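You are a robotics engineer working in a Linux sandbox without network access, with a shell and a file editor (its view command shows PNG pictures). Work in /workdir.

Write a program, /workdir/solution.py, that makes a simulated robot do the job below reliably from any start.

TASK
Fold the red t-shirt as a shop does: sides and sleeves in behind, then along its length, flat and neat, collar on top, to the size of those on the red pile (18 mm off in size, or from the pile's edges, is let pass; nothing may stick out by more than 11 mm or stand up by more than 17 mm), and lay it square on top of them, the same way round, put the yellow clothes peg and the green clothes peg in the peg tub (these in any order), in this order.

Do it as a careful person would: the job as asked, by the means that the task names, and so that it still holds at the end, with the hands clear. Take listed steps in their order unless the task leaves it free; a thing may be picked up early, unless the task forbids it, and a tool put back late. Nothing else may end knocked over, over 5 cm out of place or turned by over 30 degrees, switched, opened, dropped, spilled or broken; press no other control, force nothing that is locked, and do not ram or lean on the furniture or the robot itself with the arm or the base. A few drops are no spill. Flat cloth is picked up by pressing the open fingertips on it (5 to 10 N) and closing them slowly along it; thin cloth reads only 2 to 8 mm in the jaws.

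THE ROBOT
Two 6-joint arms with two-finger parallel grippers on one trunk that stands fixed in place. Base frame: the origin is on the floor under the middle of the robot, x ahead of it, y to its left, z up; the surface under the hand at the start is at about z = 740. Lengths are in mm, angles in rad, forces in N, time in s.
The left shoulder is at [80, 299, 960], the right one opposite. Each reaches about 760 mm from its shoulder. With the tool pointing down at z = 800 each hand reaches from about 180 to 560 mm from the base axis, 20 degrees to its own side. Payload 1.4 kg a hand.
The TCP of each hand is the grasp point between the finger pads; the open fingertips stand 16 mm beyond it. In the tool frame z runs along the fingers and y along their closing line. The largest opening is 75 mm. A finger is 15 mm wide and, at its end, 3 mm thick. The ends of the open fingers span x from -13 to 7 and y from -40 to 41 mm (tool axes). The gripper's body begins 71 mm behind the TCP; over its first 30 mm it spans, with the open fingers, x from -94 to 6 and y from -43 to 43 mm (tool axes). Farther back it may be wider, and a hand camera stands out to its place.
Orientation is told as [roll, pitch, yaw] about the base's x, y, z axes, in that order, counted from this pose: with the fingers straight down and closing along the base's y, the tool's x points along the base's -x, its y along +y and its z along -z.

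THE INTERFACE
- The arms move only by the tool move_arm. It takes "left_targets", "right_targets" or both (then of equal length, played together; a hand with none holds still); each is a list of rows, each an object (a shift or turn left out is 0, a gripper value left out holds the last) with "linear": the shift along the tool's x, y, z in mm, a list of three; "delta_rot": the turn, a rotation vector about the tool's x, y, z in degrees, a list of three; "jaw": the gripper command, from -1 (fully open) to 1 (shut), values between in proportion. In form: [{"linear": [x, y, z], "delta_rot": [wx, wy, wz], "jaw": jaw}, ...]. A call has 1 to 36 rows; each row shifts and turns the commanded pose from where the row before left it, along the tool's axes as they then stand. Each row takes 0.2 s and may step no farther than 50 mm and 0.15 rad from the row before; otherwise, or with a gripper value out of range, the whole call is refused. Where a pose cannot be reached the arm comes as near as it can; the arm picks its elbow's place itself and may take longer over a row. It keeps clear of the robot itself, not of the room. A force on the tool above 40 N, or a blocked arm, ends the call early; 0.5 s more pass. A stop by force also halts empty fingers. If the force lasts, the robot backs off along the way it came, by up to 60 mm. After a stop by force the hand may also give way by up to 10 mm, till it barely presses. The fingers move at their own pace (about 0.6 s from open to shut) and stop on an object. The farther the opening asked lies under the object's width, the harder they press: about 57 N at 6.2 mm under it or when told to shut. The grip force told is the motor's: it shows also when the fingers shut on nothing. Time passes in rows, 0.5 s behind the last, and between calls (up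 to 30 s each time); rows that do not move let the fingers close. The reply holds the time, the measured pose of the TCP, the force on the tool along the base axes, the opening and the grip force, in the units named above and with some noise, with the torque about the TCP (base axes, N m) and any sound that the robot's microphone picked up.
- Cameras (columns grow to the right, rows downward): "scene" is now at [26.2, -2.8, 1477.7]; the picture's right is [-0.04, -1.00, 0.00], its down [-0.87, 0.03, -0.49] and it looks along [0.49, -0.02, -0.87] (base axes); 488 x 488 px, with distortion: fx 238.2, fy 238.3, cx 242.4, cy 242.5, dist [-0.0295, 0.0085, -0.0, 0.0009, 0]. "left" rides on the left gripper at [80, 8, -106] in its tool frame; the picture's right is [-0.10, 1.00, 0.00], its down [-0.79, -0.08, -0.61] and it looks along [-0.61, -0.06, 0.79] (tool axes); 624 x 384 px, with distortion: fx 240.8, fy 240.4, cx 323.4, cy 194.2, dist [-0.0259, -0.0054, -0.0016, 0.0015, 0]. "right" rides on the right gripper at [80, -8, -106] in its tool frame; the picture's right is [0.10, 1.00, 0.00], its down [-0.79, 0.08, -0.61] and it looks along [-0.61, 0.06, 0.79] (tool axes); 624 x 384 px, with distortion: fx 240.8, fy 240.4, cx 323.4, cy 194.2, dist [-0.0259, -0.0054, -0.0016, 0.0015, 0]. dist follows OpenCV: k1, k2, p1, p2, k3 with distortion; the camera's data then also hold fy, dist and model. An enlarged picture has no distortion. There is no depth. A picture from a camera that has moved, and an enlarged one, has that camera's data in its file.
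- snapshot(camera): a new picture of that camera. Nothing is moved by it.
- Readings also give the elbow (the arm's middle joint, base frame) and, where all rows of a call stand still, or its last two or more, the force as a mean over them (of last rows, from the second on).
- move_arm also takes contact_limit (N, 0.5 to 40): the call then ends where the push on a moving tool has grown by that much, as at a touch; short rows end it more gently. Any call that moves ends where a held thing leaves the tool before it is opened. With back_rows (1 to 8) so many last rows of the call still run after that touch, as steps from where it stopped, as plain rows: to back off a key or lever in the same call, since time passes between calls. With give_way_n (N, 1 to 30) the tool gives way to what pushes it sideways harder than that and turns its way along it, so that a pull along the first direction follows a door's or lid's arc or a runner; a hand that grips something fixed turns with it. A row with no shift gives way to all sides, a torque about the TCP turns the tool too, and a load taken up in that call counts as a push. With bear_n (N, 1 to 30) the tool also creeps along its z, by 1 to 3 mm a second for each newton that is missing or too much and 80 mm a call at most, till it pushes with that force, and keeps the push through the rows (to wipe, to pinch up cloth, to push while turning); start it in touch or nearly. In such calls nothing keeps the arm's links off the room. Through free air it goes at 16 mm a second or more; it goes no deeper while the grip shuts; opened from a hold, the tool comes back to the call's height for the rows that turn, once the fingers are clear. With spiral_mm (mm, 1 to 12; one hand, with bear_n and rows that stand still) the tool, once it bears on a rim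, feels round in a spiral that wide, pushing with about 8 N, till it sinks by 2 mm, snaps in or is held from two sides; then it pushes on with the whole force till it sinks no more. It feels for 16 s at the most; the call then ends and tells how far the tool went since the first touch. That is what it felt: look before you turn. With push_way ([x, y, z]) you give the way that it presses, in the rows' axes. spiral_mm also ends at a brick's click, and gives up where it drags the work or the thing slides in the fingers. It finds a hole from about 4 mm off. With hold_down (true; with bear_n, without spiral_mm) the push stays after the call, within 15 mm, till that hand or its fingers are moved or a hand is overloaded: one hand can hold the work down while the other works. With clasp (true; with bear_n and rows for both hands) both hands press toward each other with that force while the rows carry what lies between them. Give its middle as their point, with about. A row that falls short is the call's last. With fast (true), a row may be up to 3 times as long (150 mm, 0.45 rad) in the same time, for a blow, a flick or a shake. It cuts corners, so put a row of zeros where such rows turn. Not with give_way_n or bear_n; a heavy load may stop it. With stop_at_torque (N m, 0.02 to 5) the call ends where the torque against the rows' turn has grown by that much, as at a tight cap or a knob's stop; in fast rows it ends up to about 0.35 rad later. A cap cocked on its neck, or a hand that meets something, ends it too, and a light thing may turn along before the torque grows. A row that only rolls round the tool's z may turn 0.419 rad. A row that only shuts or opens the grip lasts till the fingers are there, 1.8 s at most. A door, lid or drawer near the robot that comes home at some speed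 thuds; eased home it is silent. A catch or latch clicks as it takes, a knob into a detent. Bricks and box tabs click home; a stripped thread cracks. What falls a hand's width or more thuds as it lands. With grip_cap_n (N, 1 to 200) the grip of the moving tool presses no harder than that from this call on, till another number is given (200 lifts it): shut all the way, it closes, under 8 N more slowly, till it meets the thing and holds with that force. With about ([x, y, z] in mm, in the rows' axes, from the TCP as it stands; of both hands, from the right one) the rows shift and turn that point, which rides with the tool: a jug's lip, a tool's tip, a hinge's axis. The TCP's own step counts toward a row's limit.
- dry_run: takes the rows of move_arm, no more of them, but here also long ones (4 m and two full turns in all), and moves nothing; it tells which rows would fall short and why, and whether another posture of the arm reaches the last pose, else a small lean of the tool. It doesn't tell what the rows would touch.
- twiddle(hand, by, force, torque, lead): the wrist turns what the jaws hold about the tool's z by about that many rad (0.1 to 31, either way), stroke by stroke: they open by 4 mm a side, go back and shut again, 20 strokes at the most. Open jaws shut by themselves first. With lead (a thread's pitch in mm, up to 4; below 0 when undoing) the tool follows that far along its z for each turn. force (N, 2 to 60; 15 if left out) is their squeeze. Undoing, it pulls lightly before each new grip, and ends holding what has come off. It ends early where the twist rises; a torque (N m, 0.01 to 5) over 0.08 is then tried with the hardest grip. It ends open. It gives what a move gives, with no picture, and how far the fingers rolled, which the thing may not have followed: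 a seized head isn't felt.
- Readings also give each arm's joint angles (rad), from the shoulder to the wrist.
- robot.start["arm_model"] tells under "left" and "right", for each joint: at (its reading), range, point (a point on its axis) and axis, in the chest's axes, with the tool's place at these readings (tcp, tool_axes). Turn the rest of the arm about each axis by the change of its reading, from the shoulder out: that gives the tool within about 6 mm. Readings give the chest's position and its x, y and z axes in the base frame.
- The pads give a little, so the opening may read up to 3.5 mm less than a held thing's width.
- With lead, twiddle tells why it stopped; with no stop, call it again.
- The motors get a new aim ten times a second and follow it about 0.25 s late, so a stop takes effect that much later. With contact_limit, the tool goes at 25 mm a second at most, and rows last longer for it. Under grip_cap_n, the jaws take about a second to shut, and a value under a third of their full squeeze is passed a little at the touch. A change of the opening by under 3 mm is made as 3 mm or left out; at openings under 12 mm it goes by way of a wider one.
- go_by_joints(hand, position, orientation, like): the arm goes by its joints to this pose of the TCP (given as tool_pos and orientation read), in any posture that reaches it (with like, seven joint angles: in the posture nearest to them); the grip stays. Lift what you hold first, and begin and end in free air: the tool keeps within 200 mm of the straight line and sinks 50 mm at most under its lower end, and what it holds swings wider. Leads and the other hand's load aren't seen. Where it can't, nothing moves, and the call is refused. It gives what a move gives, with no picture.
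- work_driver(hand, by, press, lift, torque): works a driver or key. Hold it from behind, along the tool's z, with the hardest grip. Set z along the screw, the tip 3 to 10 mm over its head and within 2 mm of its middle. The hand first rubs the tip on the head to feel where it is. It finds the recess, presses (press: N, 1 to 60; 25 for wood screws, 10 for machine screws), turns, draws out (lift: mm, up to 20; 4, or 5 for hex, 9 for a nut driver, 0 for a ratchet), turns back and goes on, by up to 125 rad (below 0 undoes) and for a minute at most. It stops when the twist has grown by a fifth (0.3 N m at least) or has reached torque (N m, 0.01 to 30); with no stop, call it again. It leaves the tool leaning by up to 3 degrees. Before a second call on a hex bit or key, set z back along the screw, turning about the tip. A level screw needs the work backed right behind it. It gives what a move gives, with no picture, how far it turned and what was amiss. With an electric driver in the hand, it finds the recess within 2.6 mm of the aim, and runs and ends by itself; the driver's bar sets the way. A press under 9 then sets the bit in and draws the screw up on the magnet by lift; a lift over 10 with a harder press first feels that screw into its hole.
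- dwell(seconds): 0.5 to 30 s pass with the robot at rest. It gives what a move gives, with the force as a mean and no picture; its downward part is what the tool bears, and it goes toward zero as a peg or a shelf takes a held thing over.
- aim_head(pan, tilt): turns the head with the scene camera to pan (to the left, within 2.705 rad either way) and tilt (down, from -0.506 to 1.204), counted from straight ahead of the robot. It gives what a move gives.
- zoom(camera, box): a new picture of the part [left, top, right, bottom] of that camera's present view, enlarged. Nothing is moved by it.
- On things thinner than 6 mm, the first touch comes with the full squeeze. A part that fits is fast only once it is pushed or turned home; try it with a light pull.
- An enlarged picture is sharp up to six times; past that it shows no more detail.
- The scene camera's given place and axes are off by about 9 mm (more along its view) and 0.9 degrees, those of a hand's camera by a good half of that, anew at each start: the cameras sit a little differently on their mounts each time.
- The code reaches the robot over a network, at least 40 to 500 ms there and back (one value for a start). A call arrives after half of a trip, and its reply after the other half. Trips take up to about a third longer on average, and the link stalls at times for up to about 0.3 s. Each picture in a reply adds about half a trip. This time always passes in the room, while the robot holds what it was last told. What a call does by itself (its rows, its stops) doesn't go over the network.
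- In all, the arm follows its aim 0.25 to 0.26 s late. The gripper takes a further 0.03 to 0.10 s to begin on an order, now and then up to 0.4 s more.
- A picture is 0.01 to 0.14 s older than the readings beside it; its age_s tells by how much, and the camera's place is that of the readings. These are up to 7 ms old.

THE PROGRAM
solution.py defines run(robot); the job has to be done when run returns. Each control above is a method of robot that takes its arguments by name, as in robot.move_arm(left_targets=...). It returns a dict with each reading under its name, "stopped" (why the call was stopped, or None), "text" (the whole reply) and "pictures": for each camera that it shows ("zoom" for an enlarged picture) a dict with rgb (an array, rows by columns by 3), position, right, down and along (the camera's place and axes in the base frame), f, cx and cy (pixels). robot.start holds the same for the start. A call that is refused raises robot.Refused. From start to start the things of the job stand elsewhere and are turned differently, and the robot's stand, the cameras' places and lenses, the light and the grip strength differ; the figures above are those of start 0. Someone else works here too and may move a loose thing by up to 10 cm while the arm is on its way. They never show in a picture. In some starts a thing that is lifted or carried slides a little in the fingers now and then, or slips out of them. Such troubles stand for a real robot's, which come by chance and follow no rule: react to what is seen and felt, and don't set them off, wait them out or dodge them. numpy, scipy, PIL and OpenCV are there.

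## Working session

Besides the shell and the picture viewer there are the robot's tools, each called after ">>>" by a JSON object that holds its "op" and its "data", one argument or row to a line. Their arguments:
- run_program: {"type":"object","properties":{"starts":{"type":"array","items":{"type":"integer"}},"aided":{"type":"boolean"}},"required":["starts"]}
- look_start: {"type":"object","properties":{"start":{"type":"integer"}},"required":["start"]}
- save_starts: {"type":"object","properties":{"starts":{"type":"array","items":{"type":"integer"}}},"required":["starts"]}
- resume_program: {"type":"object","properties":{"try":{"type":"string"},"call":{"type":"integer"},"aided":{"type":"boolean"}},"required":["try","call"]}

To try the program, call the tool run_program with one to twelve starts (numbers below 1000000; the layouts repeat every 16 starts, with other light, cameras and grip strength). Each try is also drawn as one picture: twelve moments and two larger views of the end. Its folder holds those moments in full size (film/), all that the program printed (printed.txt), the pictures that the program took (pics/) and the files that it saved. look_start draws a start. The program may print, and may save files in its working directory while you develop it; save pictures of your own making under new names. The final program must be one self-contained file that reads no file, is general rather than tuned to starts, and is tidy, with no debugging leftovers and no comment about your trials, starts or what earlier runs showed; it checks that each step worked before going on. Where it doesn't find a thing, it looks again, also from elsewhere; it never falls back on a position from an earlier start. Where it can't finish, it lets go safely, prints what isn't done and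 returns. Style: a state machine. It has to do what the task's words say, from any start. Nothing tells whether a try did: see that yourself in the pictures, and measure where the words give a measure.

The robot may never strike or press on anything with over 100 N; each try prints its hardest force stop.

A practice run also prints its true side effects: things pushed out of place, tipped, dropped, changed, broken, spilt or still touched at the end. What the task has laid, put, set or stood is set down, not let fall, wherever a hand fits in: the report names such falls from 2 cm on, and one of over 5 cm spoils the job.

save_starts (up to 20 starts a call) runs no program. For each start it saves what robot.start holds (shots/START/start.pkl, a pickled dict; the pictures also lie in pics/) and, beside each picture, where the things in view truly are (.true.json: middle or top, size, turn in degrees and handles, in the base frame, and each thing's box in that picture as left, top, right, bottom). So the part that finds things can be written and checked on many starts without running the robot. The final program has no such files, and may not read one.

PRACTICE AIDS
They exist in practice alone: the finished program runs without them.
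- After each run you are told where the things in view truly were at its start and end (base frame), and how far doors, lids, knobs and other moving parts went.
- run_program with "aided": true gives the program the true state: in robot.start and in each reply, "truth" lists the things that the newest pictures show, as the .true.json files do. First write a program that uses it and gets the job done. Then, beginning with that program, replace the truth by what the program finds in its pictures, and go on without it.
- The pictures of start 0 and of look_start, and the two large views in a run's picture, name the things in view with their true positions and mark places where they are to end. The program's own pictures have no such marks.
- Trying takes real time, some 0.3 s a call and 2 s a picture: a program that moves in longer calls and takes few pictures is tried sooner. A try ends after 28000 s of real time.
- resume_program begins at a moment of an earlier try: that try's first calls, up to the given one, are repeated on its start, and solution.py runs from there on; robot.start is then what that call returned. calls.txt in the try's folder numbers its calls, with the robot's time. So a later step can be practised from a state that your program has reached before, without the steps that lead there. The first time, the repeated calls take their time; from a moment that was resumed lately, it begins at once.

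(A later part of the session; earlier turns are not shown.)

```bash
cd /workdir && cat dev/p2_cloth.py dev/devlog.py dev/e11.py
```

```text
# ---------------------------------------------------------------- seeing the cloth

def rectangle(length, width):
    return np.array([[1, 1], [1, -1], [-1, -1], [-1, 1]]) * [length / 2, width / 2]


def cloth_outline(view, z, pile):
    """Points round the largest red patch on the level z, leaving out the pile's corners' hull."""
    cell, origin = 1.5, np.array([120.0, -900.0])
    red = is_red(view.plan(Frame(origin, 0), np.arange(0, 750, cell), np.arange(0, 1300, cell), z)).astype(np.uint8)
    if pile is not None:
        hull = (view.onto(view.project(pile), z) - origin) / cell
        cv2.fillConvexPoly(red, cv2.convexHull(np.round(hull[:, ::-1]).astype(np.int32)), 0)
    red = cv2.morphologyEx(red, cv2.MORPH_OPEN, np.ones((3, 3)))
    contours = cv2.findContours(cv2.morphologyEx(red, cv2.MORPH_CLOSE, np.ones((3, 3))), cv2.RETR_EXTERNAL,
                                cv2.CHAIN_APPROX_NONE)[0]
    if not contours:
        raise Trouble("the shirt is not in view")
    return max(contours, key=cv2.contourArea)[:, 0, ::-1] * cell + origin


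def border(points, start, end, sign):
    """The straight line v = offset + slope * u along one side of an outline, between two values of u."""
    us = np.arange(start, end, 6.0)
    near = np.abs(points[:, 0] - us[:, None]) < 3
    seen = near.any(axis=1)
    if seen.sum() < 5:
        raise Trouble("an edge of the shirt is not in view")
    us, vs = us[seen], sign * np.where(near, sign * points[:, 1], -np.inf).max(axis=1)[seen]
    weights = np.ones(len(us))
    for _ in range(10):
        slope, offset = np.polyfit(us, vs, 1, w=weights)
        weights = (1 + ((vs - offset - slope * us) / 3) ** 2) ** -0.5
    return offset, slope


def furthest(points, direction):
    return points[np.argmax(points @ direction)]


# ---------------------------------------------------------------- handling the cloth

PINCH_OPENING, PINCH_FORCE = 32.0, 7.0


def pinch_poses(arm, spots, yaw, pitch=0.0, z=CLOTH, skew=0.6):
    """Poses for a pinch that the arm's reach and the base plate allow, those nearest to a wanted one first.

    spots holds places on the table, the better ones first; each pose comes with the index of its place.
    """
    choices = np.array(list(product(range(len(spots)), np.arange(-skew, skew + 0.01, 0.1), np.arange(-0.5, 0.68, 0.05))))
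    for index, turned, tipped in choices[np.argsort(np.sum(((choices - [0, 0, pitch]) / [3, 0.3, 0.35]) ** 2, axis=1))]:
        point, tool = at(spots[int(index)], z + 7 * abs(np.sin(tipped))), attitude(yaw + turned, tipped)
        q = arm.solve((point + 35 * UP, tool))
        q = q if q is None else arm.solve((point + at(6 * heading(arm.outward(point)), 0), tool))
        if q is not None:
            push = arm.give(q, -1.15 * PINCH_FORCE * UP)
            if arm.clears_plate(q + push + arm.friction(q) * np.clip(push / 0.003, -1, 1)):
                yield int(index), (point, tool)


def pinch_pose(arm, xy, yaw, pitch=0.0, z=CLOTH, skew=0.6):
    for _, pose in pinch_poses(arm, [xy], yaw, pitch, z, skew):
        return pose
    raise Trouble(f"the {arm.side} hand cannot reach {np.round(xy)}")


def pinch_pair(body, spots, yaws, z, sweeps, pitch=0.1, skew=0.6):
    """Poses for a pinch with both hands that keep the arms apart."""
    options = {}
    for side, arm in body.arms.items():
        options[side] = []
        for _, (point, tool) in islice(pinch_poses(arm, [spots[side]], yaws[side], pitch, z, skew), 90):
            q = arm.reach((point + at(sweeps[side], 0), tool), 0.2)
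            cost = (wrap(bearing(-tool[:, 0]) - yaws[side]) / 0.3) ** 2 + ((np.arcsin(-tool[2, 0]) - pitch) / 0.45) ** 2
            options[side].append((cost, arm.bulk(q + arm.give(q, -PINCH_FORCE * UP)), (point, tool)))
    pairs = [(a[0] + b[0] + max(0, 32 - clearance(a[1], b[1])), a[2], b[2], clearance(a[1], b[1]))
             for a, b in product(options["left"], options["right"])]
    if not pairs:
        raise Trouble("the hands cannot both reach the shirt")
    best = min(pairs, key=lambda pair: pair[0])
    log('pair', best[3], [np.degrees([wrap(bearing(-t[:, 0]) - yaws[s]), np.arcsin(-t[2, 0])]) for s, (p, t) in zip(SIDES, best[1:3])])  # DEV
    return dict(zip(SIDES, best[1:3]))


def pinch(body, poses, opening=PINCH_OPENING, sweeps=None):
    """Presses the open fingertips on the cloth, closes them along it and lifts a little.

    sweeps tells how each hand shifts while its fingers close.
    """
    sweeps = {s: at((sweeps or {}).get(s, (0, 0)), 0) for s in poses}
    body.travel({s: (p + 35 * UP, tool) for s, (p, tool) in poses.items()}, {s: opening for s in poses})
    for s, (p, t) in poses.items(): log('pinch', s, p, np.degrees([bearing(-t[:, 0]), np.arcsin(-t[2, 0])]))  # DEV
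    heights = [24, 14, 7, 2] + [0] * 11
    forces = PINCH_FORCE * np.r_[0, 0, 0, 0, 0.3, 0.6, np.linspace(0.85, 1.15, 9)]
    widths = np.r_[[opening] * 6, np.linspace(opening, 0, 7), 0, 0]
    tracks = {}
    for side, (point, tool) in poses.items():
        arm = body.arms[side]
        angles = [arm.reach((point + height * UP + (1 - width / opening) * sweeps[side], tool), 0.2)
                  for height, width in zip(heights, widths)]
        tracks[side] = [q + arm.give(q, -force * UP) for q, force in zip(angles, forces)]
    body.run(tracks, {s: widths for s in poses}, settle=False)
    for s in poses: log('closed', s, body.arms[s].pose()[0] - poses[s][0], body.arms[s].width)  # DEV
    body.follow({s: [(p + sweeps[s] + height * UP, tool) for height in (0, 8, 16)]
                 for s, (p, tool) in poses.items()})
    if any(body.arms[s].width < 1 for s in poses):
        raise Trouble("a pinch took no cloth")


def let_go(body, sides, opening=22.0):
    """Opens the fingers and draws them back along themselves."""
    body.grip({s: [opening] for s in sides})
    paths = {}
    for side in sides:
        point, tool = body.arms[side].goal()
        paths[side] = [(point - tool[:, 2] * back + rise * UP, tool)
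                       for back, rise in ((10, 0), (22, 2), (30, 15), (30, 45), (30, 75))]
    body.follow(paths)


def fractions(count):
    return np.arange(1, count + 1) / count


# ================================================================ DEV
import pickle, time
np.set_printoptions(precision=1, suppress=True, linewidth=200)
LOGF = open('log.txt', 'a')
def log(*a):
    print(*a, file=LOGF, flush=True)
class Spy:
    def __init__(self, robot):
        self._r = robot; self.start = robot.start; self.Refused = robot.Refused; self.n = 0; self.t = robot.start.get('time_s', 0); self.seen = {}; self.piles = []; self.note(robot.start.get('truth'))
    def note(self, truth):
        for t in truth or []:
            self.seen[t['name']] = t
            if 'folded' in t['name']: self.piles.append(t)
    def __getattr__(self, name):
        f = getattr(self._r, name)
        def g(**k):
            r = f(**k); self.n += 1
            if name == 'dry_run' and 'every row' in r['text']: return r
            rows = max([len(v) for kk, v in k.items() if kk.endswith('targets')] + [0])
            opts = {kk: v for kk, v in k.items() if not kk.endswith('targets')}
            t = r.get('time_s', self.t); self.t = t
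            self.note(r.get('truth'))
            extra = [l for l in r['text'].split('\n') if not l.startswith(('left_', 'right_', 'left joints', 'right joints', 'chest', 'head', 'time_s', 'truth'))]
            st = ''
            if 'left_width' in r and name in ('move_arm', 'dwell', 'go_by_joints'):
                st = ' '.join(f"{s[0]}:w{r[s+'_width']} F{r[s+'_wrist_force']}" for s in SIDES if s + '_targets' in k or name != 'move_arm')
            log(f"  #{self.n} t={t} {name} {rows or ''} {opts or ''} {st} {r['stopped'] or ''} {' | '.join(extra)[:300] if name not in ('snapshot','zoom') else ''}")
            self.last = r
            return r
        return g
def save_pic(name, rgb):
    cv2.imwrite(name + '.jpg', rgb[:, :, ::-1], [cv2.IMWRITE_JPEG_QUALITY, 93])
def layout_of(robot):
    H = [(197,-104),(188,-188),(248,-257),(234,-245),(234,-295),(264,-282),(184,-245),(200,-200),(234,-95),(194,-100),(184,-245),(234,-245),(284,-195),(234,-245),(192,-98),(256,-90)]
    T = {t['name']: t for t in robot.start['truth']}
    C = np.array(T['red t-shirt']['own_corners'])[:2, :2].mean(0)
    c = [i for i, h in enumerate(H) if np.linalg.norm(C - h) < 3]
    if len(c) > 1:
        g = T['green clothes peg']['centre'][0]
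        c = [{342: 3, 269: 11, 379: 13, 281: 6, 301: 10}[min((342, 269, 379, 281, 301), key=lambda v: abs(v - g))]]
    return c[0]
FAKE = False
PARK = {"left": (np.array([290., 230, 930]), attitude(-0.2)), "right": (np.array([230., -540, 930]), attitude(-0.9))}
WIDTH, LENGTH, PILE_TOP = 215., 244., 781.
def err(body, *sides):
    for side in sides:
        a = body.arms[side]; p, R = a.pose(); g, G = a.goal()
        log(f"{side} at {p} err {p-g} w {a.width} tool z {R[:,2]*100}")
def calibrate(body, eyes):
    body.travel(PARK)
    view = eyes.aim(-0.3, 1.0)
    shirt = find_flat_shirt(view)
    close = eyes.close_up(shirt.world(SHIRT))
    shots = []
    yc = shirt.origin[1]
    for side, a, b in (("right", (320, max(yc - 250, -480)), (600, 0)), ("left", (310, -190), (540, min(yc + 330, 170)))):
        arm = body.arms[side]
        for k, pose in enumerate(survey_poses(arm, shirt, a, b, 12)):
            try: body.travel({side: pose})
            except Trouble: continue
            shots.append((side, arm.joints, eyes.hand_picture(side)))
        body.travel({side: PARK[side]})
        eyes.fit_mount(side, [p for s, q, p in shots if s == side])
    shirt, mis = eyes.fit_arms(shots, shirt)
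    eyes.fit_scene(close, shirt)
    log('misfit', mis); log('shirt', shirt.origin, np.degrees(shirt.angle))
    eyes.scene()
    return shirt

def spun(tool, angle, axis=UP):
    return turn(angle * np.asarray(axis, float)) @ tool

def tipped(tool, way):
    """The tool with its fingers tipped toward a level direction, by that vector's length in rad."""
    return turn([way[1], -way[0], 0]) @ tool

def room(frame, size, points):
    """How far the nearest of some points lies outside a rectangle centred on a frame."""
    gaps = np.abs(frame.local(points)) - np.divide(size, 2)
    return float((np.linalg.norm(np.maximum(gaps, 0), axis=1) + np.minimum(gaps.max(axis=1), 0)).min())

def rim(frame, size):
    return Outline([frame.world(rectangle(*size))]).points[::6]

TUB, PEG = (135., 100.), (80., 23.)
class Job:
    def __init__(self, robot):
        self.lay = layout_of(robot); self.robot = robot = Spy(robot)
        self.body = Body(robot); self.eyes = Eyes(self.body); self.left, self.right = self.body.arms['left'], self.body.arms['right']
    def shot(self, name, hands=(), box=((180, 200), (720, 200), (180, -540), (720, -540))):
        v = self.eyes.close_up(np.array(box), 20); save_pic(name, v.rgb); pickle.dump(vars(v), open(name + '.pkl', 'wb'))
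        for s in hands: self.hand(name, s)
        t = self.robot.seen['red t-shirt']; log(name, 'truth', {k: t[k] for k in t if k not in ('name', 'box')})
        return v
    def hand(self, name, s):
        h = self.eyes.hand_view(s); save_pic(name + s, h.rgb); pickle.dump(vars(h), open(name + s + '.pkl', 'wb')); return h
    def mark(self, name):
        state = dict(arms={s: {k: v for k, v in vars(a).items()} for s, a in self.body.arms.items()}, eyes=(self.eyes.shift, self.eyes.spin), n=self.robot.n,
                     job={k: (('Frame', v.origin, v.angle) if isinstance(v, Frame) else v) for k, v in vars(self).items() if k not in ('robot', 'body', 'eyes', 'left', 'right', 'pegs')})
        pickle.dump(state, open('state_' + name + '.pkl', 'wb')); log('=====', name, self.robot.n)
    def gauge(self, p): return self.shirt.world(self.true0.local(np.array(p)))
    def true_frame(self, t, turn=0): return Frame(self.gauge(t['centre']), wrap(np.radians(t['yaw'] + turn) + self.shirt.angle - self.true0.angle))
    def true_pile(self):
        P = {round(t['centre'][2] / 20): t for t in self.robot.piles}
        log('piles', [(t['centre'], t['yaw']) for t in P.values()])
        return self.true_frame(P[max(P)], 90)
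    def setup(self):
        self.shirt = calibrate(self.body, self.eyes)
        T = self.robot.seen
        t = T['red t-shirt']; hem = np.array(t['own_corners'])[:2, :2].mean(0); self.true0 = Frame(hem, bearing(np.array(t['neck'][:2]) - hem))
        self.home = self.pile = self.true_pile()
        self.tub = self.true_frame(T['peg tub'])
        self.pegs = {n: self.true_frame(T[n + ' clothes peg']) for n in ('green', 'yellow')}
        self.shot('p0', box=((180, 450), (720, 450), (180, -100), (720, -100))); self.shot('p1', box=self.pile.world(rectangle(300, 300)))
        self.plan()

    def plan(self):
        fixed = np.vstack([rim(self.tub, TUB), rim(self.pile, (LENGTH, WIDTH))])
        near, options = max(205, self.shirt.origin[0] - 45), []
        for slant, y in product(np.radians(np.arange(40, 71, 2.5)), np.arange(-160, 130, 5.0)):
            strip = Frame(Frame((near, y), -slant).world([0, WIDTH / 2]), -slant)
            far = max(np.linalg.norm(strip.world([245, 100]) - self.left.base), np.linalg.norm(strip.world([455, 104]) - self.right.base))
            tight = max(0, 18 - room(Frame(strip.world([245, 8]), -slant), (510, WIDTH + 10), fixed))
            options.append((max(far, 590) + 5 * tight + 20 * abs(slant - self.opt['slant']) + 0.02 * y, far, strip))
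        _, far, self.strip = min(options, key=lambda o: o[0])
        self.rest = Frame((300 + LENGTH / 2, min(-10, rim(self.tub, TUB)[:, 1].min() - 128)), 0)
        log('strip', self.strip.origin, np.degrees(self.strip.angle), far, 'rest', self.rest.origin)

    def carry_peg(self, peg, spot, z, angle=None):
        body, left = self.body, self.left
        yaw = left.outward(peg.origin) + wrap(2 * (peg.angle - left.outward(peg.origin))) / 2
        pose = pinch_pose(left, peg.origin, yaw, 0, TABLE + 3, 0.1)
        body.travel({"left": (pose[0] + 70 * UP, pose[1])}, {"left": 55})
        self.hand('peg', 'left')
        body.glide({"left": pose}, step=15)
        body.grip({"left": [0]}, grip_cap_n=20); body.wait(0.5)
        log('peg width', left.width)
        body.glide({"left": (pose[0] + 60 * UP, pose[1])})
        end = pinch_pose(left, spot, left.outward(spot) + (0 if angle is None else wrap(2 * (angle - left.outward(spot))) / 2), 0, z + 3, 0.1)
        body.glide({"left": (at(spot, TABLE + 65), end[1])})
        body.glide({"left": end}, step=15)
        body.grip({"left": [34]}, grip_cap_n=200)
        body.glide({"left": (at(spot, TABLE + 90), end[1])})

    def clear_pegs(self):
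        zones = [(Frame(self.strip.world([245, 8]), self.strip.angle), (510, WIDTH + 10)), (self.rest, (LENGTH + 30, WIDTH + 20))]
        def free(peg): return min(room(f, size, rim(peg, PEG)) for f, size in zones)
        for name, peg in self.pegs.items():
            log(name, 'free', free(peg))
            if free(peg) > 12: continue
            others = np.vstack([rim(self.tub, TUB)] + [rim(p, PEG) for n, p in self.pegs.items() if n != name])
            options = []
            for x, y in product(np.arange(270, 500, 10.), self.tub.origin[1] + np.arange(-100, 135, 10.)):
                spot = Frame((x, y), 0)
                options.append((min(free(spot) - 10, room(spot, (90, 50), others), 25) - 0.02 * np.linalg.norm(spot.origin - peg.origin), spot))
            score, spot = max(options, key=lambda o: o[0]); log('park', spot.origin, score)
            self.carry_peg(peg, spot.origin, TABLE, 0)
            self.pegs[name] = spot

    def take_up(self):
        body, shirt, left, right = self.body, self.shirt, self.left, self.right
        self.top_u = top_u = self.opt['top_u']; fold_v = WIDTH / 2
        us = np.arange(13, 46, 4.0)
        lifted = lambda p: (p[0] + 35 * UP, p[1])
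        for index, pose in pinch_poses(left, [shirt.world([u, fold_v]) for u in us], shirt.angle, skew=0.5):
            if body.allows({"left": (pose[0] - [8, 0, 8], pose[1])}): break
        self.hem_u = hem_u = us[index]
        self.span = span = top_u - hem_u
        pinch(body, {"left": pose}, 38)
        log('hem width', left.width)
        shoulder, angle = shirt.world([top_u, fold_v]), shirt.angle
        x, height = max(215, pose[0][0]), 30.
        aside = attitude(shirt.angle, -0.3, -0.6)
        body.glide({"left": (at([pose[0][0] + 3, pose[0][1]], CLOTH + height), aside)})
        for attempt in range(4):
            pull = 0
            while np.linalg.norm(shoulder - pull * heading(angle) - right.base) > 632: pull += 1
            log('pull', pull)
            if pull == 0: break
            pull += 12
            back = min(pull, x - 215); x -= back
            gain = lambda h: np.sqrt(h * h + 340 * h) - 170 * np.arcsinh(np.sqrt(h * h + 340 * h) / 170)
            hs = np.arange(0, 330.); height = float(np.interp(gain(height) + pull - back, gain(hs), hs))
            body.glide({"left": (at([x, pose[0][1]], CLOTH + height), aside)})
            shoulder = shoulder - pull * heading(angle)
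            body.travel({"right": (at(shoulder - 100 * heading(right.outward(shoulder) - 0.1), CLOTH + 130), attitude(right.outward(shoulder) - 0.2, 0.2))})
            view = self.hand(f'a{attempt}', 'right')
            frame, share = fit_pattern(view, Outline([SHIRT], lambda u, v: (u > 300) & (v > 50)), Frame(shoulder - Frame((0, 0), angle).world([top_u, fold_v]), angle), 70, 0.4)
            log('upper', x, height, shoulder, frame.world([top_u, fold_v]), np.degrees(frame.angle), share)
            shoulder, angle = frame.world([top_u, fold_v]), frame.angle
        pinch(body, {"right": pinch_pose(right, shoulder, 0.7 * right.outward(shoulder) + 0.3 * angle)}, 38)
        log('shoulder width', right.width); self.hand('a9', 'right')

    def fold_sides(self):
        body, span, opt, strip = self.body, self.span, self.opt, self.strip
        starts = {s: body.arms[s].goal() for s in SIDES}
        line = starts["right"][0] - starts["left"][0]
        middle = starts["left"][0] + line / 2
        taut, mid_u = span + 12, self.hem_u + span / 2
        def apart(centre, direction, length):
            return {s: centre + k * length / 2 * unit(direction) for s, k in (("left", -1), ("right", 1))}
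        turn_v, height = -WIDTH / 2 - 8, 215.
        top, along = at(strip.world([mid_u, turn_v + 260]), 1140), at(heading(strip.angle), 0)
        high = {"left": attitude(strip.angle, 0.25, 0.7), "right": attitude(strip.angle, 0.3, 1.1)}
        paths = {s: [] for s in SIDES}
        for t in fractions(15):
            early = min(1, 2 * t)
            direction = at(heading(bearing(line) + t * wrap(strip.angle - bearing(line))), (1 - early) * line[2] / span + early * 0.13)
            points = apart(middle + (top - middle) * [t, t, min(1, 1.3 * t)], direction, np.linalg.norm(line) + t * (taut - np.linalg.norm(line)))
            for s in SIDES:
                paths[s].append((points[s], blend(starts[s], (top, high[s]), t)[1]))
        body.follow(paths)
        err(body, *SIDES); self.shot('s0')
        paths = {s: [] for s in SIDES}
        for t in fractions(13):
            out = 260 * (1 - t)
            z = np.interp(out, [0, 125, 215, 260], [height, 340, 385, 400])
            points = apart(at(strip.world([mid_u, turn_v + out]), TABLE + z), along + 0.13 * np.clip((z - 290) / 110, 0, 1) * UP, taut)
            for s in SIDES:
                paths[s].append((points[s], blend((top, high[s]), (top, attitude(strip.angle, 0, 0.2)), t)[1]))
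        body.follow(paths)
        err(body, *SIDES); self.shot('s1')
        paths = {s: [] for s in SIDES}
        for t in fractions(13):
            centre = at(strip.world([mid_u, turn_v + t * (WIDTH - 3)]), TABLE + 13 + (1 - t) * (height - 13) + 10 * np.sin(np.pi * t))
            points = apart(centre, along, np.interp(t, [0.8, 1], [taut, span + 5]))
            for s in SIDES:
                paths[s].append((points[s], attitude(strip.angle, 0.3 * t * (s == 'right'), 0.2 - t * (0.2 + opt['lean']))))
        body.follow(paths)
        err(body, *SIDES); self.shot('s3', SIDES)
        let_go(body, SIDES)

    def look(self, name, z):
        self.body.travel(PARK)
        box = np.array([at(p, h) for p in self.pile.world(rectangle(LENGTH + 24, WIDTH + 24)) for h in (740, 781)])
        return cloth_outline(self.shot(name), z, box)

    def measure_strip(self):
        world = self.look('r0', TABLE + 5); outline = self.strip.local(world)
        (near, near_slope), (far, far_slope) = border(outline, 30, 440, -1), border(outline, 30, 440, 1)
        frame = Frame(self.strip.world([0, (near + far) / 2]), self.strip.angle + np.arctan((near_slope + far_slope) / 2))
        o = frame.local(world)
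        hem, hem_slope = border(o[:, ::-1], -90, 90, -1); neck = o[:, 0].max()
        self.strip = Frame(frame.world([hem, 0]), frame.angle); self.length = neck - hem
        o = self.strip.local(world)
        self.edges = [np.dot(border(o, 190, 300, sign), [1, 245]) for sign in (1, -1)]
        log('widths', np.array([far - near + (far_slope - near_slope) * u for u in (30, 440)]), 'edges', np.array([near, far]), np.array(self.edges), 'length', self.length, 'hem slope', np.degrees(hem_slope), 'angle', np.degrees(frame.angle))

    def side_pinch(self, frame, u, edges, z, how):
        """Pinches both side edges at u, the fingers closing across them."""
        opening, inset, sweep = how
        spots = {s: frame.world([u, edge - k * inset]) for s, k, edge in zip(SIDES, (1, -1), edges)}
        sweeps = {s: -k * sweep * frame.axes[1] for s, k in zip(SIDES, (1, -1))}
        poses = pinch_pair(self.body, spots, dict.fromkeys(SIDES, frame.angle), z, sweeps)
        self.body.travel({s: (p + 70 * UP + at(25 * k * frame.axes[1], 0), R) for (s, (p, R)), k in zip(poses.items(), (1, -1))})
        pinch(self.body, poses, opening, sweeps)
        log('pinch widths', [self.body.arms[s].width for s in SIDES])

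    def carry(self, name, frame, target, z, grip_u, spread):
        """Lifts what both hands hold till it hangs, and lays it down toward the robot with the hands ending at grip_u of a target frame."""
        body = self.body
        starts = {s: body.arms[s].goal() for s in SIDES}
        mid = np.mean([p for p, R in starts.values()], axis=0)
        half = np.linalg.norm(starts['left'][0] - starts['right'][0]) / 2
        hang, spin = LENGTH + 22, wrap(target.angle - frame.angle)
        yaws = {s: wrap(bearing(-starts[s][1][:2, 0]) - frame.angle) for s in SIDES}
        def step(centre, angle, share, tip, wide):
            out = {}
            for s, k in zip(SIDES, (1, -1)):
                tool = tipped(attitude(angle + 0.75 * yaws[s]), Frame((0, 0), angle).world([tip, -0.3 * k]))
                tool = blend((mid, spun(starts[s][1], angle - frame.angle)), (mid, tool), share)[1]
                out[s] = (centre + at(k * (half + wide) * heading(angle + np.pi / 2), 0), tool)
            return out
        def go(steps): body.follow({s: [st[s] for st in steps] for s in SIDES})
        over = at(target.world([grip_u + hang + 6, 0]), z + hang)
        high = at(frame.world(frame.local(mid) + [self.lead, 0]), z + hang)
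        go([step(mid + t * (high - mid), frame.angle, min(1, 2 * t), 0.3 * t, spread * min(1, 3 * t)) for t in fractions(10)])
        err(body, *SIDES); self.shot(name + '2', SIDES)
        go([step(high + t * (over - high), frame.angle + t * spin, 1, 0.3 + 0.4 * t, spread) for t in fractions(13)])
        err(body, *SIDES); self.shot(name + '3')
        go([step(at(target.world([grip_u + (hang + 6) * (1 - t), 0]), z + np.interp(t, [0, 0.9, 1], [hang, 26, 12])), target.angle, 1, 0.7 - 0.65 * t, spread) for t in fractions(15)])
        err(body, *SIDES); self.shot(name + '4', SIDES)

    def fold_length(self):
        self.measure_strip()
        self.side_pinch(self.strip, self.length / 2 - 3, self.edges, CLOTH + 2, self.opt['mid'])
        self.shot('c1', SIDES)
        self.lead = 0
        self.carry('c', self.strip, self.rest, TABLE, -LENGTH / 2 + 4, 6)
        let_go(self.body, SIDES, 30)

    def drag(self, start, end, z, force, opening=70):
        body, right = self.body, self.right
        grip = start.local(start.origin - max(0, np.linalg.norm(start.origin - right.base) - 560) * heading(right.outward(start.origin)))
        spin = wrap(end.angle - start.angle)
        yaw = (right.outward(start.world(grip)) + right.outward(end.world(grip)) - spin) / 2
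        way = end.world(grip) - start.world(grip)
        def pose(t, shift=0):
            point = at(start.world(grip) + t * way + shift, z)
            far = np.linalg.norm(point[:2] - right.base)
            return point, attitude(yaw + t * spin, np.clip((max(np.linalg.norm(f.world(grip) - right.base) for f in (start, end)) - 480) / 230, 0, 0.6))
        def pressed(p, pull):
            q = right.reach(p, 0.5); return q + right.give(q, at(pull, -force))
        point, tool = pose(0)
        body.travel({"right": (point + 50 * UP, tool)}, {"right": opening})
        body.run({"right": [right.reach((point + h * UP, tool), 0.5) for h in (30, 15, 5)] + [pressed(pose(0), (0, 0))] * 2}, settle=False)
        first = right.pose()[0]; log('pressed', first - point, right.force)
        pull = 0.5 * (force + 4) * unit(way)
        n = int(np.linalg.norm(way) / 18) + 2
        body.run({"right": [pressed(pose(t), pull * min(1, t * n / 2)) for t in fractions(n)]}, settle=False)
        miss = (right.pose()[0] - first)[:2] - way; log('drag miss', miss, right.force)
        self.hand('drag%d' % z, 'right')
        here = (at(right.pose()[0], z), right.pose()[1])
        body.run({"right": [pressed(here, (0, 0))] + [right.reach((here[0] + h * UP, here[1]), 0.5) for h in (0, 10, 30, 60)]})

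    def fetch_pile(self):
        world = self.look('d0', TABLE + 10); o = self.rest.local(world)
        (right, s1), (left, s2) = border(o, -100, 80, -1), border(o, -100, 80, 1)
        fold, s3 = border(o[:, ::-1], -80, 80, -1)
        frame = Frame(self.rest.world([fold, (left + right) / 2 + fold * (s1 + s2) / 2]), self.rest.angle - np.arctan(s3))
        o = frame.local(world)
        self.packet, self.edges = frame, [np.dot(border(o, 12, 70, sign), [1, 10]) for sign in (1, -1)]
        log('packet', frame.origin, np.degrees(frame.angle), 'width', left - right, 'slopes', np.degrees([s1, s2, s3]), 'edges', np.array(self.edges), 'size', np.ptp(o, axis=0))
        self.shot('d0z', box=self.rest.world(rectangle(280, 260)))
        self.drag(self.pile, Frame((305 + LENGTH / 2, world[:, 1].min() - 138), 0.1), PILE_TOP, 10)
        self.body.travel(PARK); self.shot('d1'); self.pile = self.true_pile(); log('pile now', self.pile.origin, np.degrees(self.pile.angle))

    def stack(self):
        body, packet = self.body, self.packet
        kind, how = self.opt['corner']
        self.lead = 130
        if kind == 'side':
            self.side_pinch(packet, 8, self.edges, CLOTH + 4, how); grip_u = 8
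        else:
            opening, inset, sweep = how
            poses = pinch_pair(body, {s: packet.world([inset, edge - k * 17]) for s, k, edge in zip(SIDES, (1, -1), self.edges)}, {"left": packet.angle - 1.5, "right": packet.angle + 1.5}, CLOTH + 4, dict.fromkeys(SIDES, (0, 0)), 0.3, 0.6)
            body.travel({s: (p + [0, 25 * k, 70], R) for (s, (p, R)), k in zip(poses.items(), (1, -1))})
            pinch(body, poses, opening, {s: sweep * packet.axes[0] for s in SIDES}); grip_u = 12
            log('pinch widths', [body.arms[s].width for s in SIDES])
        self.shot('e1', SIDES)
        self.carry('e', packet, self.pile, PILE_TOP, -LENGTH / 2 + grip_u, 6)
        let_go(body, SIDES, 30)
        body.travel(PARK); self.shot('e5'); self.shot('e5z', box=self.pile.world(rectangle(280, 260))); self.pile = self.true_pile()

    def return_pile(self):
        self.drag(self.pile, self.home, PILE_TOP + 8, self.opt['press'], self.opt['press_opening'])
        self.body.travel({"right": (at(self.home.world([-60, 60]), 960), attitude(self.home.angle - 0.3, -0.1))}); self.hand('f0', 'right')
        self.body.travel({"right": (np.array([330., -60, 930]), attitude(0.8))})
        self.shot('f1', box=self.home.world(rectangle(300, 300)))
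        now = self.true_pile(); log('pile back', self.home.local(now.origin), np.degrees(now.angle - self.home.angle))

M1, M2, M3 = (44, 14, 10), (44, 30, 14), (56, 18, 18)
C1, C2, C3, C4 = ('side', (50, 15, 12)), ('fold', (50, 14, 8)), ('side', (44, 30, 14)), ('fold', (40, 10, 14))
def V(mid, corner, press, press_opening=70, top_u=455, lean=0.2, slant=0.82): return dict(locals())
VARIANTS = {0: V(M1, C1, 6), 1: V(M2, C2, 10), 2: V(M3, C3, 14, top_u=440), 3: V(M1, C2, 10, 30, top_u=440), 4: V(M2, C1, 10), 5: V(M3, C4, 6),
            6: V(M3, C1, 14), 7: V(M1, C4, 10, lean=0), 8: V(M2, C3, 6, 30, top_u=440), 9: V(M3, C2, 10, slant=1.0), 10: V(M1, C1, 10), 11: V(M1, C1, 10), 12: V(M1, C3, 14), 13: V(M1, C1, 10), 14: V(M1, C1, 10), 15: V(M2, C4, 10, top_u=440)}

def run(robot):
    job = Job(robot)
    job.opt = VARIANTS[job.lay]; log(job.opt)
    try:
        for step in (job.setup, job.clear_pegs, job.take_up, job.fold_sides, job.fold_length, job.fetch_pile, job.stack, job.return_pile):
            job.mark(step.__name__); step()
    except Trouble as e:
        print('trouble in', step.__name__, str(e)[:200]); log('trouble', e); save_pic('trouble', job.eyes.scene().rgb)
    print('t', job.robot.t)
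```

```bash
cd /workdir && sed -n 338,404p dev/p1_core.py; cat dev/mont.py dev/tops.py; ls runs | tail -30; ls runs/023_start0
```

```text
            arm, tracks[side] = self.arms[side], []
            floor = min(arm.goal()[0][2], goal[0][2])
            for i in range(1, count + 1):
                q = arm.aim + (ends[side] - arm.aim) * i / count
                point, tool = arm.pose(q)
                raised = arm.solve((at(point, floor), tool), 1.0) if point[2] < floor - 3 else None
                tracks[side].append(q if raised is None else raised)
        return self.run(tracks, {s: [w] * count for s, w in (widths or {}).items()}, **options)

    def grip(self, widths, **options):
        """Sets the openings, row by row, and leaves the arms as they are."""
        return self.take(self.robot.move_arm(
            **{s + "_targets": [{"jaw": jaw(w)} for w in widths[s]] for s in widths}, **options))


def step_row(before, after):
    return {"linear": (before[1].T @ (after[0] - before[0])).tolist(),
            "delta_rot": np.degrees(turn_vector(before[1].T @ after[1])).tolist()}


def jaw(width):
    return float(np.clip(1 - 2 * width / OPEN, -1, 1))


# ---------------------------------------------------------------- cameras

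def camera_axes(picture):
    return Rotation.from_matrix(np.array([picture["right"], picture["down"], picture["along"]]).T).as_matrix()


class View:
    """A picture with the true place and axes of its camera."""

    def __init__(self, picture, place, axes):
        self.rgb, self.place, self.axes = picture["rgb"], place, axes
        self.focus = np.array([picture["f"], picture.get("fy", picture["f"])], float)
        self.centre = np.array([picture["cx"], picture["cy"]], float)
        self.lens = np.array(picture.get("dist", np.zeros(5)), float)

    def project(self, points):
        local = (np.asarray(points, float) - self.place) @ self.axes
        depth = np.maximum(local[..., 2], 1e-3)
        x, y = local[..., 0] / depth, local[..., 1] / depth
        k1, k2, p1, p2, k3 = self.lens
        r = np.minimum(x * x + y * y, 3.0)
        gain = 1 + r * (k1 + r * (k2 + r * k3))
        bent = np.stack([x * gain + 2 * p1 * x * y + p2 * (r + 2 * x * x),
                         y * gain + p1 * (r + 2 * y * y) + 2 * p2 * x * y], -1)
        return bent * self.focus + self.centre

    def sights(self, pixels):
        """Lines of sight in the camera's own axes."""
        flat = ((np.asarray(pixels, float).reshape(-1, 2) - self.centre) / self.focus)[:, None]
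        flat = cv2.undistortPointsIter(flat, np.eye(3), self.lens, None, None, (3, 20, 1e-7))[:, 0]
        return np.c_[flat, np.ones(len(flat))]

    def onto(self, pixels, z):
        rays = self.sights(pixels) @ self.axes.T
        return self.place[:2] + rays[:, :2] * ((z - self.place[2]) / np.minimum(rays[:, 2], -1e-3))[:, None]

    def plan(self, frame, us, vs, z):
        """The picture as seen from above on the level z: rows are the u and columns the v of a frame."""
        grid = frame.world(np.stack(np.meshgrid(us, vs, indexing="ij"), -1))
        pixels = self.project(np.dstack([grid, np.full(grid.shape[:2], z)])).astype(np.float32)
        return cv2.remap(self.rgb, pixels[..., 0], pixels[..., 1], cv2.INTER_LINEAR)


import sys,glob,os
from PIL import Image,ImageDraw
def mont(files,out,cols=4,h=400):
    ims=[Image.open(f).convert('RGB') for f in files]
    ims=[i.resize((int(i.width*h/i.height),h),Image.LANCZOS) for i in ims]
    for i,f in zip(ims,files): ImageDraw.Draw(i).text((3,3),os.path.basename(f)[:-4],fill=(255,255,0))
    rows=[ims[i:i+cols] for i in range(0,len(ims),cols)]
    W=max(sum(i.width for i in r) for r in rows)
    M=Image.new('RGB',(W,h*len(rows)))
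    for k,r in enumerate(rows):
        x=0
        for i in r: M.paste(i,(x,k*h)); x+=i.width
    M.save(out)
if __name__=='__main__':
    mont(sys.argv[3:],'/tmp/a.png',int(sys.argv[1]),int(sys.argv[2]))
"""tops.py COLS x0 x1 y0 y1 scale z files(pkl)... -> /tmp/a.png top views"""
import sys,pickle; sys.path.insert(0,'/workdir/dev')
from p1_core import *
def view(f):
    v=View.__new__(View); vars(v).update(pickle.load(open(f,'rb'))); return v
def top(v,x0,x1,y0,y1,s,z,label=''):
    im=v.plan(Frame((0,0),0),np.arange(x1,x0,-s),np.arange(y1,y0,-s),z).copy()
    for x in range(int(np.ceil(x0/100))*100,int(x1),100):
        r=int((x1-x)/s); im[r:r+1,::6]=(0,0,255); cv2.putText(im,str(x),(2,r),0,0.35,(0,0,255))
    for y in range(int(np.ceil(y0/100))*100,int(y1),100):
        r=int((y1-y)/s); im[::6,r:r+1]=(0,0,255); cv2.putText(im,str(y),(r,10),0,0.35,(0,0,255))
    cv2.putText(im,label,(4,im.shape[0]-6),0,0.5,(0,120,0),2); return im
def grid(ims,cols):
    ims=ims+[np.zeros_like(ims[0])]*(-len(ims)%cols)
    cv2.imwrite('/tmp/a.png',np.vstack([np.hstack(ims[i:i+cols]) for i in range(0,len(ims),cols)])[:,:,::-1])
if __name__=='__main__':
    import os
    a=[float(v) for v in sys.argv[2:8]]
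    grid([top(view(f),*a,f.split('start')[-1][:-4]) for f in sys.argv[8:] if os.path.exists(f)],int(sys.argv[1]))
019_start16
019_start22
019_start25
019_start3
019_start31
019_start4
019_start6
019_start9
020_start0
020_start1
020_start9
021_start0
021_start1
021_start15
021_start9
022_start0
022_start4
022_start5
023_start0
023_start1
023_start12
023_start15
023_start2
023_start3
023_start4
023_start5
023_start6
023_start7
023_start8
023_start9
a0right.jpg
a0right.pkl
a1right.jpg
a1right.pkl
a9right.jpg
a9right.pkl
c1.jpg
c1.pkl
c1left.jpg
c1left.pkl
c1right.jpg
c1right.pkl
c2.jpg
c2.pkl
c2left.jpg
c2left.pkl
c2right.jpg
c2right.pkl
c3.jpg
c3.pkl
c4.jpg
c4.pkl
c4left.jpg
c4left.pkl
c4right.jpg
c4right.pkl
calls.txt
d0.jpg
d0.pkl
d0z.jpg
d0z.pkl
d1.jpg
d1.pkl
drag781right.jpg
drag781right.pkl
drag789right.jpg
drag789right.pkl
e1.jpg
e1.pkl
e1left.jpg
e1left.pkl
e1right.jpg
e1right.pkl
e2.jpg
e2.pkl
e2left.jpg
e2left.pkl
e2right.jpg
e2right.pkl
e3.jpg
e3.pkl
e4.jpg
e4.pkl
e4left.jpg
e4left.pkl
e4right.jpg
e4right.pkl
e5.jpg
e5.pkl
e5z.jpg
e5z.pkl
f0right.jpg
f0right.pkl
f1.jpg
f1.pkl
film
film.png
log.txt
p0.jpg
p0.pkl
p1.jpg
p1.pkl
pics
printed.txt
r0.jpg
r0.pkl
s0.jpg
s0.pkl
s1.jpg
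s1.pkl
s3.jpg
s3.pkl
s3left.jpg
s3left.pkl
s3right.jpg
s3right.pkl
solution.py
state_clear_pegs.pkl
state_fetch_pile.pkl
state_fold_length.pkl
state_fold_sides.pkl
state_return_pile.pkl
state_setup.pkl
state_stack.pkl
state_take_up.pkl
```

View /workdir/start0/pics/000_scene.png

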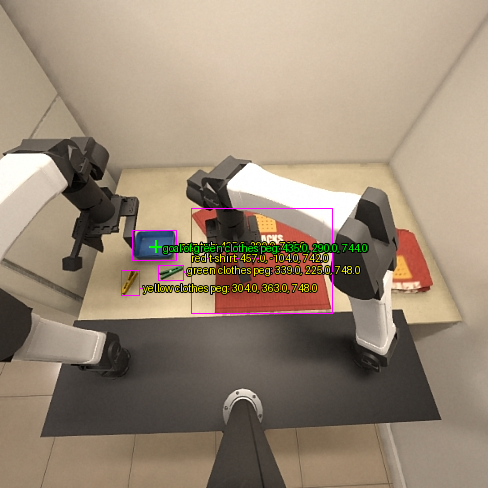

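```bash
cd /workdir && python3 dev/mont.py 4 400 runs/023_start0/{s0,s1,s3,r0,c1,c2,c3,c4,d0,e2,e5z,p1}.jpg && grep truth runs/023_start0/log.txt | cut -c1-420 | head -8
```

```text
p0 truth {'centre': [457.0, -104.0, 742.0], 'corners': [[584.0, -378.0, 742.0], [584.0, 170.0, 742.0], [197.0, 78.0, 742.0], [197.0, -286.0, 743.0]], 'top_z': 748.0, 'own_corners': [[197.0, 78.0, 742.0], [197.0, -286.0, 743.0], [584.0, -378.0, 742.0], [584.0, 170.0, 742.0]], 'lies_open': 1.0, 'neck': [681.0, -104.0, 742.0]}
p1 truth {'centre': [457.0, -104.0, 742.0], 'corners': [[584.0, -378.0, 742.0], [584.0, 170.0, 742.0], [197.0, 78.0, 742.0], [197.0, -286.0, 743.0]], 'top_z': 748.0, 'own_corners': [[197.0, 78.0, 742.0], [197.0, -286.0, 743.0], [584.0, -378.0, 742.0], [584.0, 170.0, 742.0]], 'lies_open': 1.0, 'neck': [681.0, -104.0, 742.0]}
s0 truth {'centre': [569.0, -62.0, 1010.0], 'corners': [[743.0, -214.0, 1020.0], [418.0, 159.0, 1067.0], [397.0, 138.0, 1087.0], [721.0, -216.0, 1024.0]], 'top_z': 1160.0, 'own_corners': [[418.0, 159.0, 1067.0], [418.0, 123.0, 836.0], [681.0, -167.0, 788.0], [673.0, -114.0, 1011.0]], 'lies_open': 0.13, 'neck': [721.0, -198.0, 1074.0]}
s1 truth {'centre': [366.0, -199.0, 842.0], 'corners': [[543.0, -221.0, 743.0], [260.0, 37.0, 753.0], [189.0, -12.0, 930.0], [468.0, -381.0, 912.0]], 'top_z': 966.0, 'own_corners': [[207.0, 11.0, 903.0], [249.0, 30.0, 742.0], [543.0, -221.0, 743.0], [450.0, -279.0, 806.0]], 'lies_open': 0.26, 'neck': [497.0, -360.0, 871.0]}
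s3 truth {'centre': [449.0, -133.0, 747.0], 'corners': [[654.0, -241.0, 746.0], [376.0, 133.0, 745.0], [209.0, 2.0, 753.0], [490.0, -361.0, 746.0]], 'top_z': 767.0, 'own_corners': [[337.0, 111.0, 742.0], [256.0, 35.0, 741.0], [546.0, -219.0, 741.0], [494.0, -243.0, 745.0]], 'lies_open': 0.57, 'neck': [591.0, -294.0, 742.0]}
r0 truth {'centre': [450.0, -135.0, 747.0], 'corners': [[657.0, -237.0, 752.0], [381.0, 136.0, 750.0], [210.0, 2.0, 752.0], [490.0, -362.0, 745.0]], 'top_z': 763.0, 'own_corners': [[337.0, 108.0, 742.0], [258.0, 35.0, 742.0], [546.0, -219.0, 741.0], [494.0, -243.0, 744.0]], 'lies_open': 0.58, 'neck': [588.0, -297.0, 742.0]}
c1 truth {'centre': [452.0, -135.0, 747.0], 'corners': [[660.0, -234.0, 750.0], [392.0, 134.0, 746.0], [217.0, -1.0, 742.0], [487.0, -361.0, 745.0]], 'top_z': 777.0, 'own_corners': [[345.0, 106.0, 742.0], [264.0, 31.0, 742.0], [546.0, -218.0, 741.0], [494.0, -242.0, 745.0]], 'lies_open': 0.55, 'neck': [588.0, -298.0, 742.0]}
c2 truth {'centre': [453.0, -117.0, 892.0], 'corners': [[603.0, -82.0, 838.0], [535.0, 7.0, 801.0], [307.0, -127.0, 777.0], [346.0, -216.0, 836.0]], 'top_z': 1019.0, 'own_corners': [[524.0, -38.0, 780.0], [314.0, -147.0, 769.0], [380.0, -168.0, 810.0], [490.0, -92.0, 823.0]], 'lies_open': 0.2, 'neck': [510.0, -145.0, 788.0]}
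```

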